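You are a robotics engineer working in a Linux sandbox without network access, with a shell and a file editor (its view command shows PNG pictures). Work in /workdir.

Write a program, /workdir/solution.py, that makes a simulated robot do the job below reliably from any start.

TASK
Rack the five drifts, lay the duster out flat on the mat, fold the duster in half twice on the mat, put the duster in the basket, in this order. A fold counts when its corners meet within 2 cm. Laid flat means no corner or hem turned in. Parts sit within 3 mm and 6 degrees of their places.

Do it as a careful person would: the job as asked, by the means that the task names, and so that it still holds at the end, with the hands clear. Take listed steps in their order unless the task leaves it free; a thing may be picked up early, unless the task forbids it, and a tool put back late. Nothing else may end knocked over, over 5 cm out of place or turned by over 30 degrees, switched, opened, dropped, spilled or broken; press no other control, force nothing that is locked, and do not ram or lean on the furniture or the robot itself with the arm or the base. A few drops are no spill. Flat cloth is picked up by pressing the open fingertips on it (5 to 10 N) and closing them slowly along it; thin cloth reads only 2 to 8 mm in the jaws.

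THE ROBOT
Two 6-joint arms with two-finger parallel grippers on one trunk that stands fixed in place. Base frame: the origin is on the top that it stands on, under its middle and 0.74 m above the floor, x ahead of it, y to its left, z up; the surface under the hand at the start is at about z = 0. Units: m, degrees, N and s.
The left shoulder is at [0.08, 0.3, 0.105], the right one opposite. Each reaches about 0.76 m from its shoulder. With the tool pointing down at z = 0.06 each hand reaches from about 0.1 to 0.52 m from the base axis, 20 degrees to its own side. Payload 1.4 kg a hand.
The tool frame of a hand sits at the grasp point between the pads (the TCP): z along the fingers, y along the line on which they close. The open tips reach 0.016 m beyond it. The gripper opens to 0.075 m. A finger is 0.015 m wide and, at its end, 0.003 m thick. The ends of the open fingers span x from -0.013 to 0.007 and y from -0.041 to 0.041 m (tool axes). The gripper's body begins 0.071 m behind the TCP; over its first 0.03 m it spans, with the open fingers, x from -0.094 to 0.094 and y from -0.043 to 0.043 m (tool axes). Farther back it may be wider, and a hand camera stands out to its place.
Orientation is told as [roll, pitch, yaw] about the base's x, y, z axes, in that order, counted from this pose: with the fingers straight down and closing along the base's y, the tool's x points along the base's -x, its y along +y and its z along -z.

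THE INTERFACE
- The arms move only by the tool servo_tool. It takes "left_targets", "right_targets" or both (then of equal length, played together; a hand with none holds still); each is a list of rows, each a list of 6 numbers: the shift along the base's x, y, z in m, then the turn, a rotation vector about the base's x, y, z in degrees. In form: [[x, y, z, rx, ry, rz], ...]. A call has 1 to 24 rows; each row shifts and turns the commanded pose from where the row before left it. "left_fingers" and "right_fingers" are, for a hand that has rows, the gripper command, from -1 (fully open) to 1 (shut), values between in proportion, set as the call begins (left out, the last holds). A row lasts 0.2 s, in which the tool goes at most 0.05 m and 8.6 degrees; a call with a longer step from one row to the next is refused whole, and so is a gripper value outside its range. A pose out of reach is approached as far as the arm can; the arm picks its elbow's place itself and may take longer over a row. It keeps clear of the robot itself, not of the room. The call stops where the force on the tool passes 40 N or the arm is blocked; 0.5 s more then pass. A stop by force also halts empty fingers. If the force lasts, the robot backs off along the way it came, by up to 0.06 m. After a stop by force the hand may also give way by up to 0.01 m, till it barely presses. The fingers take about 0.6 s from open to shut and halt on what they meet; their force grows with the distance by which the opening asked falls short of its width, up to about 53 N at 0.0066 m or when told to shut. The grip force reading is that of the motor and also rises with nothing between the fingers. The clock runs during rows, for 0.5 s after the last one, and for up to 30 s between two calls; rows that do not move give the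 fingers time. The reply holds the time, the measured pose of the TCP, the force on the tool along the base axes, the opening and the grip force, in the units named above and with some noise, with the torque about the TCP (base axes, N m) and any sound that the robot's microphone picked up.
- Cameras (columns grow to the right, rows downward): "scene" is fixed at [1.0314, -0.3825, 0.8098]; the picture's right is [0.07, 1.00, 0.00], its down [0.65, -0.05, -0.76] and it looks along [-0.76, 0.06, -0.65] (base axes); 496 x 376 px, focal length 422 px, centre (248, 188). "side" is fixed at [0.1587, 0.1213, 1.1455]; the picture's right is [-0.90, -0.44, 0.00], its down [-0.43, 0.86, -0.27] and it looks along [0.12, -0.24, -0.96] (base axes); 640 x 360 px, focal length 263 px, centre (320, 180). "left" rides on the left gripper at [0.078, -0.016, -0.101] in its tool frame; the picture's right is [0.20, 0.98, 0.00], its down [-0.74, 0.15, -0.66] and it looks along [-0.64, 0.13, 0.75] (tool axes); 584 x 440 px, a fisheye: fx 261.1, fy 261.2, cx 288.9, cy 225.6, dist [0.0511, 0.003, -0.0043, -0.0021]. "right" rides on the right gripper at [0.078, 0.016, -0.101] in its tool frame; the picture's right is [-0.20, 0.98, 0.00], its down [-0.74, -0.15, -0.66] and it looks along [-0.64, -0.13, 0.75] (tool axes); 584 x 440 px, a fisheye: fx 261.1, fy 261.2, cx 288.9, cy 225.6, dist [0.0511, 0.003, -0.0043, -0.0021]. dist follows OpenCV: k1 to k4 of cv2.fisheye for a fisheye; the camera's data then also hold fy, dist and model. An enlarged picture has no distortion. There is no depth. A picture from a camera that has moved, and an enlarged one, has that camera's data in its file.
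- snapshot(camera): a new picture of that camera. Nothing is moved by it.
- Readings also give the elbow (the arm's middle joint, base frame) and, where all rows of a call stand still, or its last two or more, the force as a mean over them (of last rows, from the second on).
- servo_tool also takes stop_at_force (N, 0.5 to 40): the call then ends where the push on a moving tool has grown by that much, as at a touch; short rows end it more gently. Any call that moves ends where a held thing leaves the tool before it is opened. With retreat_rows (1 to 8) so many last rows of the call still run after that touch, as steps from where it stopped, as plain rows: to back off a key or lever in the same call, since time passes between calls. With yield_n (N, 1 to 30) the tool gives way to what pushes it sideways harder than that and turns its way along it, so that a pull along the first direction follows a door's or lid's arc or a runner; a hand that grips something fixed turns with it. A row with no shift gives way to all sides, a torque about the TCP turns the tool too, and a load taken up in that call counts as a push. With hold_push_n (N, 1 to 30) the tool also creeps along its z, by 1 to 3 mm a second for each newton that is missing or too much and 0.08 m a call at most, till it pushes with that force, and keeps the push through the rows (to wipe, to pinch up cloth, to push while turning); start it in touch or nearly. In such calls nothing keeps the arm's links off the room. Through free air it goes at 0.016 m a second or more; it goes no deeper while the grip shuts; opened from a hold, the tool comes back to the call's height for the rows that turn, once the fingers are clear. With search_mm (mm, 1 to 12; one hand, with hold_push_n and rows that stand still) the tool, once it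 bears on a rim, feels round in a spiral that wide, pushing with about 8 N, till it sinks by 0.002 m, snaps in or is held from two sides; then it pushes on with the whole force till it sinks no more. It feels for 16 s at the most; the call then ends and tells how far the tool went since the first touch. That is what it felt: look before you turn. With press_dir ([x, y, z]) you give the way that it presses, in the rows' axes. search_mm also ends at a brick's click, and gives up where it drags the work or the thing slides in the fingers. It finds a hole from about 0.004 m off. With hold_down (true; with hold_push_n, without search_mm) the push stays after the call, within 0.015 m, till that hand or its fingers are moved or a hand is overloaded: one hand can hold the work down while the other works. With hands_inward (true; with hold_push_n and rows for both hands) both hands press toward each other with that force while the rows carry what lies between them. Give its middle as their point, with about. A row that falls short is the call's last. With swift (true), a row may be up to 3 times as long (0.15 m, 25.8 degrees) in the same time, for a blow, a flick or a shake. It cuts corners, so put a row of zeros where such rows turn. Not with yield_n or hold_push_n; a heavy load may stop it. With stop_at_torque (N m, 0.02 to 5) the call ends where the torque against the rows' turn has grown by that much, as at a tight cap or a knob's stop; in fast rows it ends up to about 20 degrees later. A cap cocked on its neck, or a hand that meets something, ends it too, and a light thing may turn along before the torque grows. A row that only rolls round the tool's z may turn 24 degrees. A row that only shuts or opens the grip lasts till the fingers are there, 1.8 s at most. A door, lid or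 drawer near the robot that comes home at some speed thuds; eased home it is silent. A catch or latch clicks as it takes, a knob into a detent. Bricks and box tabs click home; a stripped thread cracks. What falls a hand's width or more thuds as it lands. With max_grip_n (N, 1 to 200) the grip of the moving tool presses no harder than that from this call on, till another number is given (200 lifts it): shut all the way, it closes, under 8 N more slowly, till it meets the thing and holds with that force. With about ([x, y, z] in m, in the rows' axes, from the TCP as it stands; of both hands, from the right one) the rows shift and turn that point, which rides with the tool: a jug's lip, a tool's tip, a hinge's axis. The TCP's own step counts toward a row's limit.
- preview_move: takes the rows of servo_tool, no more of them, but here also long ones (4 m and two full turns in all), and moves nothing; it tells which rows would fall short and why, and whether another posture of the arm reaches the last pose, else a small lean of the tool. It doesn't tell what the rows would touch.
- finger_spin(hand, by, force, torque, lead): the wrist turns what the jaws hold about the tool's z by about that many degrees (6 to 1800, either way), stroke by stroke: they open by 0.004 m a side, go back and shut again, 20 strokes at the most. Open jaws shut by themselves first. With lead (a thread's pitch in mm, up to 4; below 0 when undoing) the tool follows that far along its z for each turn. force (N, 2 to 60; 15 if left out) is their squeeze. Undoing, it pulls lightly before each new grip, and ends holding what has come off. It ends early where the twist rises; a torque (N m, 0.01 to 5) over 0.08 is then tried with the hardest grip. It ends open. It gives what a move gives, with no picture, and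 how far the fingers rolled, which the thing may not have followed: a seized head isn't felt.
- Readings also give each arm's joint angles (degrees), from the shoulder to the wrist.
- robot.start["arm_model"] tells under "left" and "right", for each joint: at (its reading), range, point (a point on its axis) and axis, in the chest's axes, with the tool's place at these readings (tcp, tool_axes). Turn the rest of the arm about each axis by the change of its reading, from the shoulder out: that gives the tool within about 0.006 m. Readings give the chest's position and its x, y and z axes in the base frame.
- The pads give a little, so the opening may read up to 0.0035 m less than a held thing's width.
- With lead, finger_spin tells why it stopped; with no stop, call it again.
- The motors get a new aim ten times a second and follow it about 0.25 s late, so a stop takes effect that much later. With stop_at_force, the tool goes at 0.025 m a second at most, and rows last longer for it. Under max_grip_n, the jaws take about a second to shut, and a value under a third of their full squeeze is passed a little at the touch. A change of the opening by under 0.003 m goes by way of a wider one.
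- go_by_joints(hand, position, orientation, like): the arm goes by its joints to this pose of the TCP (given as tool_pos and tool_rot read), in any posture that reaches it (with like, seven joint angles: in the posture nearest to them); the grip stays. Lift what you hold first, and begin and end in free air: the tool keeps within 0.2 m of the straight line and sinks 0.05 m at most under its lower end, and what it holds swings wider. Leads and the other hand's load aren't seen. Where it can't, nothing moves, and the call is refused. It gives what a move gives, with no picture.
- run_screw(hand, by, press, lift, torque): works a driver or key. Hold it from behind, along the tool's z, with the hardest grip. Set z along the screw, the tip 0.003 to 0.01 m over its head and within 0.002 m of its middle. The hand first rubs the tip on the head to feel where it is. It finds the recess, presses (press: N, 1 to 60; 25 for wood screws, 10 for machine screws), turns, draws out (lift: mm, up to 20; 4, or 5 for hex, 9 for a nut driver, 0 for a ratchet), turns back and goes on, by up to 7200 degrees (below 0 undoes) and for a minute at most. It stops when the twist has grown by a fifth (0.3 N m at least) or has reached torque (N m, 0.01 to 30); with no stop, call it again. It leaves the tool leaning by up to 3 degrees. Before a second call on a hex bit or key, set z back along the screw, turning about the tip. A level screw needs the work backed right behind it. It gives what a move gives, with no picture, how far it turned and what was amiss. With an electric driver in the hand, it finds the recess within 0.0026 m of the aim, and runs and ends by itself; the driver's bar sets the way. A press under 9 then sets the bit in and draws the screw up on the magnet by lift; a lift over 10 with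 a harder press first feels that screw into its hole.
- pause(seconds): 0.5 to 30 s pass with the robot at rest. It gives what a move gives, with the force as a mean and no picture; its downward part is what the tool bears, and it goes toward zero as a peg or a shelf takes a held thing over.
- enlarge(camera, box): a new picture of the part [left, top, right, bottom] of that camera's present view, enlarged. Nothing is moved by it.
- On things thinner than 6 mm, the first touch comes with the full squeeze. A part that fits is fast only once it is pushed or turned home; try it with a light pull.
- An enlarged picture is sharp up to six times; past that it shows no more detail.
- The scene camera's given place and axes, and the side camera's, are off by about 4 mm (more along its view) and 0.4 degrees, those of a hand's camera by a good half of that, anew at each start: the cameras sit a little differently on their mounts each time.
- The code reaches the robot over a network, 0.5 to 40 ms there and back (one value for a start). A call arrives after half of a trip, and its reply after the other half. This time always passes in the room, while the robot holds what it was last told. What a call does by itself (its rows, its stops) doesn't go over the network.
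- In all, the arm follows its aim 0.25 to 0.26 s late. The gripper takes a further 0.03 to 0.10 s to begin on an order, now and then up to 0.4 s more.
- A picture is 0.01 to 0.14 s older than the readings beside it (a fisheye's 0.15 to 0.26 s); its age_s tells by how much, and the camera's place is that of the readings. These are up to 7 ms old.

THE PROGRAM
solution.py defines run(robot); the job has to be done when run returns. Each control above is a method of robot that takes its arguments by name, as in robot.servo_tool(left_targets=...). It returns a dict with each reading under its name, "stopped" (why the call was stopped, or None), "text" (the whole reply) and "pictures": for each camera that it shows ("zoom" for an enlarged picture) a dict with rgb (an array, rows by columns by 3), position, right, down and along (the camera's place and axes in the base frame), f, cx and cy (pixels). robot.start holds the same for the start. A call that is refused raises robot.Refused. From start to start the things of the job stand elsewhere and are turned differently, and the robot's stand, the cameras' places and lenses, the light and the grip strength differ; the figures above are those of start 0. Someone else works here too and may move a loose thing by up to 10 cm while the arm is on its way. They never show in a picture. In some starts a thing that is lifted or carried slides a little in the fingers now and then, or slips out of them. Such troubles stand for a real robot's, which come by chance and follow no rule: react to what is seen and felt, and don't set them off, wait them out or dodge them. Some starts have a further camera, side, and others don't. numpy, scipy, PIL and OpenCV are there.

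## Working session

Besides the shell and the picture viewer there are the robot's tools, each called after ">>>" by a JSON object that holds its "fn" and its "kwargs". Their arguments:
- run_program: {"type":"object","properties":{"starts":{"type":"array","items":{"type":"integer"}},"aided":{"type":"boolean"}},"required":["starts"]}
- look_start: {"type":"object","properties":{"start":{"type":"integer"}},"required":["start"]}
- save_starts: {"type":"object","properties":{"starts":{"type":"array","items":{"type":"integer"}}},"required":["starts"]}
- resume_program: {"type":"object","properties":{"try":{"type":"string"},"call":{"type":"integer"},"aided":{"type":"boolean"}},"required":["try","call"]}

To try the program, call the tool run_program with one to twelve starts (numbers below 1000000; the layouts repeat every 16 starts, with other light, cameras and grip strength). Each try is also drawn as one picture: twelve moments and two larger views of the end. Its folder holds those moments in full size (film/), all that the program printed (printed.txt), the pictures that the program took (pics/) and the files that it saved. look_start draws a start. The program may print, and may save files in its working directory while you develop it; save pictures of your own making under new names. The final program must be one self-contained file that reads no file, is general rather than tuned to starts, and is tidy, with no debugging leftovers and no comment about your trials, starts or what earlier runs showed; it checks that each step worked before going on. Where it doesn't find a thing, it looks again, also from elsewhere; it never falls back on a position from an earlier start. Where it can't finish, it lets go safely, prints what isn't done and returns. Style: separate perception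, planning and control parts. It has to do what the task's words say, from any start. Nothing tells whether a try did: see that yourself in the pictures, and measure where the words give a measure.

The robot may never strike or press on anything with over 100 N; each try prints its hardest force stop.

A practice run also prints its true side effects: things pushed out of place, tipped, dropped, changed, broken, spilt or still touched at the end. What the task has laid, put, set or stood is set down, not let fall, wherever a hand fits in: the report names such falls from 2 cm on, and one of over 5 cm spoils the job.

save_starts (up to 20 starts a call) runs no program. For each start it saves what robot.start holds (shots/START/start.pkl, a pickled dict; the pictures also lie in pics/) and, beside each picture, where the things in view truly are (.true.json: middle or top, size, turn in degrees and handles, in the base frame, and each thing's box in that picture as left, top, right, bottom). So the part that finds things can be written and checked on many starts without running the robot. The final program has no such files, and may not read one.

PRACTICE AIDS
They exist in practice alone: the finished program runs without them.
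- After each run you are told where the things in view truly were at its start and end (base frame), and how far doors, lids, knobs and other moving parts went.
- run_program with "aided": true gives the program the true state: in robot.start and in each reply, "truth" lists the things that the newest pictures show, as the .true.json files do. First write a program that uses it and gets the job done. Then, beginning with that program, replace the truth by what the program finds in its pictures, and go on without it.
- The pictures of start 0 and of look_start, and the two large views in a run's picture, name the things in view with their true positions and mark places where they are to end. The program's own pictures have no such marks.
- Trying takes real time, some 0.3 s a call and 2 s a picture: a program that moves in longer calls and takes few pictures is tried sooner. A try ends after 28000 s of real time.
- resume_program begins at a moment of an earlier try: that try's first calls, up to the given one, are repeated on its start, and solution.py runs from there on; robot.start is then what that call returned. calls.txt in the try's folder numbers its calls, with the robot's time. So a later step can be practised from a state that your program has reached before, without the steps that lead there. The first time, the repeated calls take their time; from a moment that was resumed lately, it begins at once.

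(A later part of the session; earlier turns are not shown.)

```bash
cd /workdir && ls && wc -l src/*.py
```

```text
__pycache__
dev.py
drags.py
exp
fake.py
lint.py
mk
mont.py
my
pics
runs
seq.py
shots
show
solution.py
src
start0
sub.py
   239 src/10_geometry.py
   154 src/20_views.py
   240 src/30_mat.py
   202 src/40_drifts.py
   216 src/45_duster.py
   136 src/60_paths.py
   105 src/62_drift_plans.py
   298 src/64_cloth_plans.py
   194 src/70_control.py
   163 src/80_racking.py
   250 src/82_duster.py
    21 src/90_run.py
  2218 total
```

```bash
cd /workdir && cat src/82_duster.py src/90_run.py
```

```text
# ======================================================================================
# The job: the duster
# ======================================================================================

PINCH_PUSH = {"hold_push_n": 8, "press_dir": [0, 0, -1]}
STROKE_PUSH = {"hold_push_n": 6, "press_dir": [0, 0, -1]}
STROKE_STOOP = 1.5
CARRY = 0.14
MOST_ATTEMPTS, MOST_MOVES = 8, 24


class Dusting:
    """Lays the duster flat on the mat, folds it twice and puts it in the basket."""

    def __init__(self, rig, mat, rack):
        self.rig, self.mat, self.rack = rig, mat, rack
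        self.random = np.random.default_rng(0)
        self.views, self.basket = [], None
        self.holding = set()

    def run(self):
        for _ in range(MOST_ATTEMPTS):
            try:
                self.stow(self.fold_again(self.fold(self.flatten())))
                return
            except Mishap as mishap:
                print(f"The duster: {mishap}.")
                self.free_hands()
        raise GiveUp("the duster would not stay folded")

    # ---------------------------------------------------------------- looking

    def glance(self, reach=0.25):
        """The duster's outline as the cameras show it from where they are, or None."""
        middle = at_height(self.mat.frame.centre + [0.04, reach - 0.25], 0.0)
        self.views = [self.rig.look_closer(camera, middle, reach) for camera in self.rig.fixed] + list(map(self.rig.look, HANDS))
        return find_duster(self.views, self.mat, self.rack)

    def outline(self):
        return need(self.glance(), "it was lost from sight")

    def survey(self):
        """Finds the basket and the duster's outline, with both hands out of the way."""
        rig = self.rig
        for left, right, reach in ((lookout(LEFT, self.mat), lookout(RIGHT, self.mat), 0.25),
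                                   (overlooking(LEFT, 20), overlooking(RIGHT, 35), 0.42),
                                   (lookout(LEFT, self.mat), overlooking(RIGHT, -30), 0.42)):
            rig.withdraw({LEFT: left, RIGHT: right})
            outline = self.glance(reach)
            self.basket = find_basket(self.views + list(map(rig.look, rig.fixed)), self.mat)
            if self.basket and outline and outline.tips and (reach > 0.25 or self.mat.beyond(outline.middle) < 0):
                return outline
        raise GiveUp("the duster was not found" if self.basket else "the basket was not found")

    def check_unmoved(self, outline):
        view = self.rig.look_closer(next(iter(self.rig.fixed)), at_height(outline.middle, 0.0), 0.28)
        need(not has_moved(self.views[0], view, self.mat), "it is not where it was")

    # ---------------------------------------------------------------- handling

    def holds(self, hand):
        return 0.0004 < self.rig.opening(hand) < 0.02

    def hover_over(self, poses, opening):
        need(self.rig.travel({hand: within_reach(hand, pose.moved(0.045 * UP)) for hand, pose in poses.items()}, opening), "the way was blocked")
        for hand in poses:
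            self.rig.look(hand)

    def touch_down(self, poses, opening=None):
        self.rig.line(shifted(poses, 0.015 * UP), opening=opening)
        self.rig.settle(shifted(poses, 0.013 * UP), within=0.003, tries=2)
        need(self.rig.line(shifted(poses, -0.004 * UP), speed=CREEP, free=False), "the hand did not get down to it")

    def shut_on_cloth(self, hands):
        """Presses the open fingertips down and shuts them along the cloth."""
        self.rig.hold(hands, rows=5, **PINCH_PUSH)
        self.rig.hold(hands, rows=6, opening=0.0, **PINCH_PUSH)
        self.holding.update(hands)
        self.lift(hands, 0.025, opening=0.0)

    def lift(self, hands, height, opening=None):
        goals = {hand: self.rig.pose(hand).moved(height * UP) for hand in hands}
        self.rig.line(goals, opening=opening)
        self.rig.settle(goals, within=0.012, tries=2)

    def pinch(self, grips, outline):
        """Takes hold of the cloth; a hand that misses tries once more, a little farther in."""
        self.hover_over({hand: grip.pose for hand, grip in grips.items()}, JAW_SPAN)
        self.check_unmoved(outline)
        for deeper in (0.0, 0.007):
            poses = {hand: grip.pose.moved(at_height(deeper * grip.tip.inward, 0.0)) for hand, grip in grips.items()}
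            self.touch_down(poses, {hand: grips[hand].opening + deeper for hand in poses})
            self.shut_on_cloth(poses)
            grips = {hand: grip for hand, grip in grips.items() if not self.holds(hand)}
            if not grips:
                return
        raise Mishap("the fingers missed it")

    def carry(self, *stretches):
        for stations in stretches:
            need(self.rig.line(*stations, speed=CARRY, opening=0.0), "the move was cut short")
            need(all(map(self.holds, self.holding)), "it slipped out of the fingers")

    def release(self, hands, opening=0.05):
        """Opens the fingers just above the cloth and draws them back."""
        rig = self.rig
        poses = {hand: rig.pose(hand) for hand in hands}
        rig.hold(poses, rows=2, opening={hand: min(opening, 0.016 / (abs(pose.axes[2, 1]) + 1e-3)) for hand, pose in poses.items()})
        back = {hand: pose.moved(0.01 * UP - 0.025 * pose.axes[:, 2]) for hand, pose in poses.items()}
        rig.line(back, shifted(back, 0.03 * UP), speed=2 * CREEP)
        self.holding -= set(poses)

    def free_hands(self):
        """Lowers whatever the hands still hold onto the mat and opens them."""
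        rig = self.rig
        self.holding = set(filter(self.holds, self.holding))
        tips = {hand: rig.pose(hand).at(TIP) for hand in self.holding}
        if not tips:
            return
        middle = np.mean(list(tips.values()), axis=0)
        if middle[2] > 0.07 or middle[0] > self.mat.table_rim - 0.05:
            for hand in set(HANDS) - self.holding:
                rig.travel({hand: lookout(hand, self.mat)}, opening=JAW_SPAN)
            above = shifted({hand: rig.pose(hand) for hand in tips}, max(0.12 - middle[2], 0.0) * UP)
            rig.line(above, shifted(above, at_height(flat_place(self.mat) + [0.03, 0.03] - middle[:2], 0.0)))
        for z, speed in ((0.05, SLOW), (0.025, CREEP)):
            rig.line({hand: set_lower(hand, rig.pose(hand), z) for hand in tips}, speed=speed)
        self.release(tips)

    def press(self, spots):
        poses = pressing({hand: at_height(spot, CLOTH_LEVEL) for hand, spot in spots.items()})
        self.hover_over(poses, 0.01)
        self.touch_down(poses)
        self.rig.hold(poses, rows=6, **STROKE_PUSH)

    def pat(self, hand, spot):
        """Flattens what a pinch has raised."""
        self.press({hand: spot})
        self.lift([hand], 0.05)

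    def stroke(self, starts, ends):
        """Presses shut fingertips on the cloth and draws it along the mat, each hand from its start to its end.

        The soft wrists lag behind; they catch up as the fingers are slowly taken off.
        """
        rig = self.rig
        self.press(starts)
        goals = pressing({hand: rig.pose(hand).at(TIP) + at_height(ends[hand] - starts[hand], 0.0) for hand in starts})
        paths = steered({hand: straight(hand, rig.pose(hand), goal, count=10) for hand, goal in goals.items()}, rig.poses())
        if rig.move({hand: [stooping(hand, pose, STROKE_STOOP) for pose in path] for hand, path in paths.items()}, 2 * CREEP, free=False, onward=True):
            rig.move({hand: [stooping(hand, path[-1], sign * STROKE_STOOP) for sign in (1, -1)] for hand, path in paths.items()},
                     CREEP / 6, free=False, onward=True)
        self.lift(starts, 0.05)

    def gather(self, neck):
        """Shuts the right hand round all the layers at a neck, which it first looks at closely. Returns the neck that it took."""
        self.hover_over({RIGHT: at_neck(neck)}, JAW_SPAN)
        view = self.rig.look_closer(RIGHT, at_height(neck.centre, CLOTH_LEVEL), 0.08)
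        neck = need(find_duster([view], self.mat, self.rack, CLOTH_LEVEL + 0.004), "it is not where it was").neck(neck.yaw)
        self.touch_down({RIGHT: at_neck(neck)})
        self.shut_on_cloth([RIGHT])
        need(self.holds(RIGHT), "the fingers missed its corner")
        return neck

    # ---------------------------------------------------------------- the steps

    def let_hang(self):
        """Lets the held hem fall open over the table's rim, provided that enough lies on the table to bear it."""
        self.release([RIGHT])
        self.rig.travel({RIGHT: lookout(RIGHT, self.mat)}, opening=JAW_SPAN)
        outline = self.glance()
        need(outline and outline.area > 0.45, "too little of it lies on the table")
        self.release([LEFT])

    def flatten(self):
        """Moves the duster until it lies flat on the mat. Returns its outline."""
        history, passed_over = ["start"], np.full(2, np.inf)
        for _ in range(MOST_MOVES):
            outline = self.survey()
            try:
                if is_to_be_drawn_back(outline, history, self.mat):
                    history.append("back")
                    self.stroke(*drawing_back(outline, self.mat))
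                    continue
                if is_spread(outline) and self.mat.beyond(outline.rim).max() < 0.03:
                    return outline
                move = (next_laying(outline, history, self.mat)
                        or drawing_out(tip_to_draw(outline, passed_over, self.mat, self.basket, self.random), self.mat))
                history.append(move.kind)
                passed_over = move.grips[min(move.grips)].spot
                self.pinch(move.grips, outline)
                self.carry(*move.stretches)
                passed_over = self.rig.pose(min(move.grips)).at(TIP)[:2]
                if passed_over[0] > self.mat.table_rim:
                    self.let_hang()
                else:
                    self.release(move.grips)
            except Mishap as mishap:
                print(f"The duster: {mishap}.")
                self.free_hands()
        raise GiveUp("the duster would not lie flat")

    def fold(self, flat):
        """Folds the flat duster in half and draws the upper corners onto the lower ones. Returns the outline."""
        rig, move = self.rig, need(first_fold(flat, self.mat), "its middle was not found")
        self.pinch(move.grips, flat)
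        self.carry(*move.stretches)
        self.release([RIGHT])
        rig.withdraw({RIGHT: lookout(RIGHT, self.mat)})
        aside = {LEFT: making_way(rig.pose(LEFT).at(TIP), at_neck(self.outline().neck(45.0)), self.basket)}
        self.carry([aside])
        rig.settle(aside, within=0.004)
        for _ in range(5):
            outline = self.outline()
            ends = need(open_corners(outline), "the first fold is out of shape")
            corner, shift = max(ends, key=lambda end: length(end[1]) - 0.2 * end[1] @ end[0].inward)
            if length(shift) < 0.01:
                return outline
            self.stroke({RIGHT: corner.deeper(0.04).point}, {RIGHT: corner.deeper(0.04).point + 0.8 * shift})
        raise Mishap("the first fold is not true")

    def fold_again(self, halved):
        """Hangs the halved duster by one end, trails the other one and brings the two together. Returns the outline."""
        rig, neck = self.rig, self.gather(halved.neck(45.0))
        left, right = (rig.pose(hand).at(TIP)[:2] for hand in HANDS)
        span = length(left - neck.centre) - 0.003
        self.carry(*trailing_end(left, right, span, self.mat))
        neck = self.outline().neck(TRAIL_BEARING + 135)
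        stations = doubling_back(neck, span)
        self.carry(stations)
        rig.look(RIGHT)
        rig.settle(stations[-1], within=0.003)
        for hand in HANDS:
            self.release([hand], 0.022)
        self.survey()
        self.pat(RIGHT, neck.to_base([-0.014, 0.0]))
        outline = self.survey()
        need(is_quartered(outline), "the second fold is not true")
        return outline

    def stow(self, quartered):
        """Takes the folded duster by the corner where all its layers are joined, and lays it in the basket."""
        neck = self.gather(quartered.neck(TRAIL_BEARING + 295))
        self.rig.withdraw({LEFT: overlooking(LEFT, 45)})
        self.carry(stowing(neck, self.basket))
        self.release([RIGHT], 0.025)
        outline = self.survey()
        need(is_quartered(outline) and self.basket.beyond(outline.rim).max() < 0, "it does not lie folded in the basket")


# ======================================================================================
# The job as a whole
# ======================================================================================


def run(robot):
    rig, steps, undone = Rig(robot), [], ["racking the drifts", "folding the duster and putting it in the basket"]
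    try:
        rack = search_for(rig, Rack, FOOT[RIGHT] + [0.18, -0.3], 0.24, (-88, -40, -65))
        steps.append(Racking(rig, rack))
        steps[-1].run()
        undone.pop(0)
        steps.append(Dusting(rig, search_for(rig, Mat, FOOT[RIGHT] + [0.16, 0.05], 0.35, (-47, 0, 30)), rack))
        steps[-1].run()
        print("Done: the drifts are racked and the folded duster lies in the basket.")
    except (GiveUp, Mishap, robot.Refused) as trouble:
        print(f"Not done: {' and '.join(undone)} ({trouble}).")
        for step in steps[-1:]:
            step.free_hands()
```

```bash
cd /workdir && cat src/64_cloth_plans.py
```

```text
# ======================================================================================
# Planning: how to hold and lay the duster
# ======================================================================================

LOOKOUT = {RIGHT: [-47, -40, 112, 79, 74, 105], LEFT: [43, 0, 70, 65, 57, 58]}
STROKE_YAW = {RIGHT: 30.0, LEFT: -10.0}
RELEASE_HEIGHT = 0.012
FOOT_SPARE = 0.145
# For the point midway between the hands: x and y from the flat duster's place, z, and the fingers' forward lean.
COURSES = {
    "diagonal": [(0.176, 0.0, 0.245, 0), (0.146, 0.0, 0.2, 0), (0.066, 0.0, 0.15, 0), (-0.054, 0.0, 0.05, 0), (-0.104, 0.0, RELEASE_HEIGHT, 0)],
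    "edge": [(-0.07, -0.005, 0.31, 0), (-0.05, -0.005, 0.28, 0), (0.055, 0.0, 0.21, 0), (0.185, 0.015, 0.07, 0), (0.226, 0.02, 0.03, 0)],
    "hem": [(-0.045, -0.005, 0.28, 0), (-0.025, -0.005, 0.255, 0), (0.07, 0.0, 0.19, 0), (0.185, 0.015, 0.07, 0), (0.218, 0.02, 0.03, 0)],
    "fold": [(0.18, 0.0, 0.15, 0), (0.165, 0.0, 0.125, 10), (0.1, 0.0, 0.09, 20), (0.005, 0.0, 0.04, 30), (-0.022, 0.0, RELEASE_HEIGHT, 30)],
}
TRAIL_START, TRAIL_BEARING = np.array([0.21, 0.05]), -155.0


def lookout(hand, mat):
    """A pose from which the hand's camera overlooks the mat."""
    aside = mat.frame.centre[1] - FOOT[RIGHT][1] + 0.02 if hand == LEFT else 0.0
    return tool_pose(hand, LOOKOUT[hand]).moved(np.array([0.0, aside, 0.0]))


def flat_place(mat):
    """Where the duster is to lie flat: at the mat's far edge, ahead of the right arm's foot."""
    play = (mat.size - DUSTER_SIDE) / 2 - [0.0, 0.002]
    return np.clip(FOOT[RIGHT] + [1.0, 0.02], mat.frame.centre - play, mat.frame.centre + play)


class Grip(NamedTuple):
    """How a hand pinches the cloth at a tip of its outline."""
    tip: Tip
    pose: Pose
    opening: float
    cost: float

    @property
    def yaw(self):
        return bearing(self.pose.axes[:, 1]) - 90

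    @property
    def spot(self):
        return self.pose.at(TIP)[:2]


def grip_at(hand, tip, other, aim):
    """The best pinch at a tip: where the arm can, and always at a straight side, the jaws close along the rim.

    `other` is the other hand's pose; `aim` is the yaw that suits the move to come.
    """
    off, lean, _ = box_points(range(0, 360, 10 if tip.cover < 0.5 else 180), range(-20, 41, 5), (0,)).T
    yaw, askew = bearing(tip.inward) + off, np.abs(wrap(off, 180)) / 90
    spots = tip.point + column(0.022 + 0.009 * askew) * tip.inward
    options = Pose.placing(TIP, at_height(spots, CLOTH_LEVEL + 0.0001 * np.abs(lean)), attitude(yaw, lean))
    cost = (30 * (hardship(hand, options) + hardship(hand, options.moved(0.03 * UP)) + crowding({hand: options, OTHER[hand]: other}))
            + 70 * askew + 0.7 * np.abs(lean) + 0.1 * sideways(hand, options) + 0.3 * np.abs(wrap(yaw - aim)))
    best = cost.argmin()
    return Grip(tip, options.item(best), 0.055 + 0.017 * askew[best], cost[best])


def grips_at(tips, mat, aims):
    """The best pinches of both hands at once, each at its tip."""
    pairs = []
    for first, second in (HANDS, HANDS[::-1]):
        grip = grip_at(first, tips[first], lookout(second, mat).moved(UP), aims[first])
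        pairs.append({first: grip, second: grip_at(second, tips[second], grip.pose, aims[second])})
    return min(pairs, key=cost_of)


def cost_of(grips):
    return sum(grip.cost for grip in grips.values())


def holding_at(hand, xy, z, yaw, lean=0.0, towards=0.0):
    return holding_pose(hand, at_height(xy, z), leaning(lean, towards) @ attitude(yaw))


def set_lower(hand, pose, z):
    """The pose that has the fingertips no higher than z, and the hand upright enough to keep off the table."""
    lean = np.degrees(np.arccos(np.clip(-pose.axes[2, 2], -1, 1)))
    return holding_pose(hand, np.minimum(pose.at(TIP), [np.inf, np.inf, z]), leaning(min(30 - lean, 0), bearing(pose.axes[:, 2])) @ pose.axes)


class Move(NamedTuple):
    """A way to move the duster: pinches, then stretches of stations, each a pose for every hand that holds."""
    kind: str
    grips: dict
    stretches: list


def tip_to_draw(outline, passed_over, mat, basket, random):
    """The tip that is most likely a corner and can be pinched, unless it is near the point to be passed over."""
    def doubt(tip):
        hindered = (max(0.16 - length(tip.point - FOOT[RIGHT]), 0.0) + max(tip.point[0] - mat.table_rim + 0.03, 0.0)
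                    + max(0.045 - abs(basket.beyond(tip.point + 0.022 * tip.inward)), 0.0))
        return (tip.cover - 0.5 * length(tip.point - outline.middle) + 0.02 * random.normal()
                + 0.3 * (length(tip.point - passed_over) < 0.08) + 10 * hindered)

    return min([*outline.tips, Tip(outline.middle, unit(FOOT[RIGHT] - outline.middle))], key=doubt)


def drawing_out(tip, mat):
    """The move that hangs the duster from one tip and trails it across the mat, which draws out the opposite corner."""
    start, end = mat.frame.centre + [0.15, -0.33], mat.frame.centre + [0.01, 0.17]
    yaw = max(bearing(start - end), arm_bearing(RIGHT, end) - 100)
    grip = grip_at(RIGHT, tip, lookout(LEFT, mat), bearing(tip.inward))
    above = (grip.spot + mat.frame.centre + [0.15, -0.1]) / 2
    up = [(above, 0.25, (wrap(grip.yaw) + yaw) / 2), (start + [0.0, 0.1], 0.42, yaw), (start, 0.45, yaw)]
    down = [(start + share * (end - start), z, yaw) for share, z in ((0.08, 0.37), (0.45, 0.16), (0.85, 0.04), (1.0, RELEASE_HEIGHT))]
    return Move("tip", {RIGHT: grip}, [[{RIGHT: holding_at(RIGHT, *station)} for station in way] for way in (up, down)])


def swivel_for(left, right):
    """The turn that brings two points side by side before the robot."""
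    return wrap(90 - bearing(left - right))


def laying(kind, grips, span, place):
    """The move that hangs the duster between both hands and trails it onto the mat along the course of its kind."""
    left, right = grips[LEFT].spot, grips[RIGHT].spot
    swivel, middle, apart = swivel_for(left, right), (left + right) / 2, length(left - right)

    def station(centre, z, lean=0.0, share=1.0):
        half = heading(90 - (1 - share) * swivel) * min(span, apart + share * (span - apart)) / 2
        return {hand: holding_at(hand, centre - MIRROR[hand] * half, z, grip.yaw + share * swivel, lean) for hand, grip in grips.items()}

    top, *rest = np.array(COURSES[kind]) + np.append(place, [0, 0])
    up = [station(middle + share * (top[:2] - middle), rise * top[2], 0.0, share) for share, rise in ((0.2, 0.45), (0.6, 0.85), (1.0, 1.0))]
    return Move(kind, grips, [up, [station(point[:2], *point[2:]) for point in rest]])


def best_grips(pairs, mat):
    """The best pinches at one of these pairs of tips, each given as left, right and an extra cost; or None."""
    options = []
    for left, right, extra in pairs:
        swivel = swivel_for(left.point, right.point)
        if abs(swivel) < 70 and max(left.point[0], right.point[0]) < mat.table_rim - 0.01:
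            grips = grips_at({LEFT: left, RIGHT: right}, mat, {LEFT: -60 - swivel, RIGHT: -30 - swivel})
            if cost_of(grips) < 250:
                options.append((cost_of(grips) + extra, grips))
    return min(options, key=lambda option: option[0], default=(0, None))[1]


def span_of(grips):
    return length(grips[LEFT].spot - grips[RIGHT].spot)


def laying_by_diagonal(outline, mat):
    """The move that lays the duster as a triangle, held by two opposite corners, or None."""
    grips = best_grips([(left, right, 0) for left, right in itertools.permutations(outline.tips, 2)
                        if length(left.point - right.point) > 0.365 and max(left.cover, right.cover) < 0.36], mat)
    return grips and laying("diagonal", grips, min(span_of(grips) + 0.015, 0.385), mat.frame.centre + [0.053, 0.012])


def laying_by_edge(outline, mat):
    """The move that opens a triangle, held by one of its ends and by the upper layer at its apex, or None."""
    apex, pairs = outline.tip_towards(0), []
    crossing = outline.corner_crossing(apex.point, bearing(-apex.inward))
    for end in outline.tips if crossing else []:
        bend, misfit = outline.bend_between(apex, end), length(apex.point - end.point) - DUSTER_SIDE
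        if -0.07 < misfit < 0.025 and end.cover < 0.36 and bend < 0.03:
            pair = crossing.corner.deeper(0.032), end
            pairs.append((*sorted(pair, key=lambda tip: -tip.point[1]), 4000 * bend + 2000 * abs(misfit)))
    grips = best_grips(pairs, mat)
    return grips and laying("edge", grips, min(span_of(grips) + 0.003, 0.265), flat_place(mat))


def laying_by_hem(outline, mat):
    """The move that lays an open duster anew, held at both sides just behind its far hem, or None."""
    left, right = outline.tip_towards(45).point, outline.tip_towards(-45).point
    along = unit(left - right)

    def side_tip(corner, inward):
        behind = corner + (0.04 + max(corner[0] - mat.table_rim + 0.04, 0.0)) * across(along)
        return Tip(outline.nearest_inside(behind, 0.02) - 0.02 * inward, inward)

    grips = best_grips([(side_tip(left, -along), side_tip(right, along), 0)], mat) if 0.22 < length(left - right) < 0.34 else None
    return grips and laying("hem", grips, min(span_of(grips) + 0.003, 0.27), flat_place(mat))


def since(history, *kinds):
    """The moves that came after the last one of these kinds."""
    return list(itertools.takewhile(lambda kind: kind not in kinds, reversed(history)))


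def next_laying(outline, history, mat):
    """The move with both hands that opens the duster further after moves of these kinds, or None."""
    if outline.area > 0.6 and since(history, "tip", "diagonal").count("hem") < 3:
        return laying_by_hem(outline, mat)
    if history[-1] == "diagonal":
        return laying_by_edge(outline, mat)
    return laying_by_diagonal(outline, mat)


def is_to_be_drawn_back(outline, history, mat):
    """Whether the duster hangs over the table's rim, or lies open but not yet on the mat."""
    strokes = len(since(history, "edge", "hem"))
    if outline.area < 0.45 or strokes > 2 or mat.beyond(outline.rim).max() < 0.016:
        return False
    return strokes == 0 or outline.area > 0.95 or outline.rim[:, 0].min() > mat.table_rim - DUSTER_SIDE + 0.015


def pressing(spots):
    """The poses in which these hands press their shut fingertips on the cloth, each at its spot."""
    return {hand: holding_pose(hand, spot, attitude(STROKE_YAW[hand])) for hand, spot in spots.items()}


def drawing_back(outline, mat):
    """Where the hands press on a duster that lies too far out, and where they draw it, which it follows with some lag.

    They keep away from a corner that is turned in and from the right arm's foot, and draw the hem taut between them.
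    """
    frame = Frame(outline.middle, outline.yaw())
    low, high = np.percentile(frame.to_local(outline.rim), [5, 95], axis=0)
    frame.centre = frame.to_base([low[0] + DUSTER_SIDE / 2, (low[1] + high[1]) / 2])
    starts, ends = {}, {}
    for hand in HANDS:
        side = np.array([0.0, -MIRROR[hand]])
        missing = length(outline.rim - frame.to_base(DUSTER_SIDE / 2 * (side - [1.0, 0.0]))).min()
        starts[hand] = outline.nearest_inside(frame.to_base([-0.112, 0.0] + np.clip(0.145 - 1.5 * missing, 0.07, 0.125) * side), 0.028)
        ends[hand] = flat_place(mat) + frame.to_local(starts[hand]) + 0.008 * side
    ahead, aside = ends[RIGHT] - FOOT[RIGHT]
    short = max(np.sqrt(max(FOOT_SPARE ** 2 - aside ** 2, 0.0)) - ahead, -0.012)
    return starts, {hand: end + [short, 0.0] for hand, end in ends.items()}


def first_fold(outline, mat):
    """The move that lifts a flat duster by the middles of two sides and lays the hanging halves on each other, or None.

    The upper half comes out a little short, so that it can be drawn out to the lower one's corners.
    """
    frame, tips = Frame(outline.middle, outline.yaw()), {}
    for hand in HANDS:
        crossing = outline.crossing_near(frame.to_base([0.0, -MIRROR[hand] * CHECK]), frame.yaw)
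        if crossing is None:
            return None
        start, outward = crossing.point + 0.005 * crossing.ways[0], -MIRROR[hand] * crossing.ways[1]
        tips[hand] = Tip(start + outline.extent(start, outward) * outward, -outward).deeper(0.003)
    grips = grips_at(tips, mat, {LEFT: -90, RIGHT: -90})
    return laying("fold", grips, span_of(grips) + 0.003, flat_place(mat))


def rim_balls(basket):
    return np.insert(at_height(rectangle_rim(basket.frame, basket.size, 12)[0], basket.top - 0.01), 3, 0.015, axis=1)


def at_neck(neck):
    """The pose in which the right hand's fingertips stand on the mat at both sides of a neck."""
    return within_reach(RIGHT, Pose.placing(TIP, at_height(neck.centre, CLOTH_LEVEL), attitude(neck.yaw)))


def making_way(xy, right, basket):
    """The pose in which the left hand goes on holding the crease at xy and leaves most room for the right hand."""
    lean, towards, yaw = box_points(range(35, 61, 5), range(-70, 1, 10), range(-120, -89, 10)).T
    options = Pose.placing(TIP, at_height(xy, 0.022), leaning(lean, towards) @ attitude(yaw, 0 * yaw))
    cost = (awkwardness(LEFT, options, 0.0, rim_balls(basket)) + 0.5 * (lean - yaw)
            - 5000 * np.minimum(gap_between_arms({LEFT: options, RIGHT: right}), ARM_SPARE + 0.006))
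    return options.item(cost.argmin())


def holding_end(right, apart, z):
    """The station in which the hands hold the end of the halved duster, with the left one at `apart` from the right one."""
    towards = bearing(-apart)
    return {LEFT: holding_at(LEFT, right + apart, max(z, 0.032), towards - 90, 35, towards),
            RIGHT: holding_at(RIGHT, right, z, towards + 50, 15, towards + 180)}


def trailing_end(left, right, span, mat):
    """Stretches that hang the halved duster by the end held at these points, and trail its other end over the mat."""
    start, swivel = flat_place(mat) + TRAIL_START, wrap(TRAIL_BEARING - 90 - bearing(left - right))

    def station(xy, z, share=1.0):
        return holding_end(xy, span * heading(TRAIL_BEARING - 90 - (1 - share) * swivel), z)

    return [[station(right + way * (start - right), z, share) for way, z, share in ((0.2, 0.14, 0.4), (0.6, 0.27, 0.8), (1, 0.305, 1))],
            [station(start + way * heading(TRAIL_BEARING), z) for way, z in ((0.015, 0.27), (0.135, 0.2), (0.275, 0.14))]]


def doubling_back(neck, span):
    """Stations that bring the held end back over the trailed end, whose open corner has this neck.

    They go a little too far and come back, so that the held tips trail as they touch down.
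    """
    over = [(neck.centre + way * heading(TRAIL_BEARING), z) for way, z in ((0.125, 0.125), (0.05, 0.09))]
    down = [(neck.to_base([way, 0.0]), z) for way, z in ((0.008, 0.05), (0.01, 0.026), (-0.004, 0.018))]
    return [holding_end(xy, span * heading(TRAIL_BEARING - 88), z) for xy, z in over + down]


def stowing(neck, basket):
    """Stations that draw the folded duster, held at this neck, over the basket's rim and along a diagonal of it."""
    diagonal = Frame(basket.frame.centre, 45 + wrap(basket.frame.yaw, 90))
    way = [(neck.centre + [-0.02, 0.04], 0.05, neck.yaw - 25)]
    way += [(np.maximum(diagonal.to_base(place), [0.15, -np.inf]), z, diagonal.yaw + turned) for place, z, turned in (
        ([-0.18, -0.04], 0.085, 40), ([-0.1, 0.01], 0.085, 15), ([0.0, 0.008], 0.075, 0), ([0.07, 0.0], 0.05, 0), ([0.09, 0.0], 0.02, 0))]
    return [{RIGHT: holding_at(RIGHT, *station)} for station in way]
```

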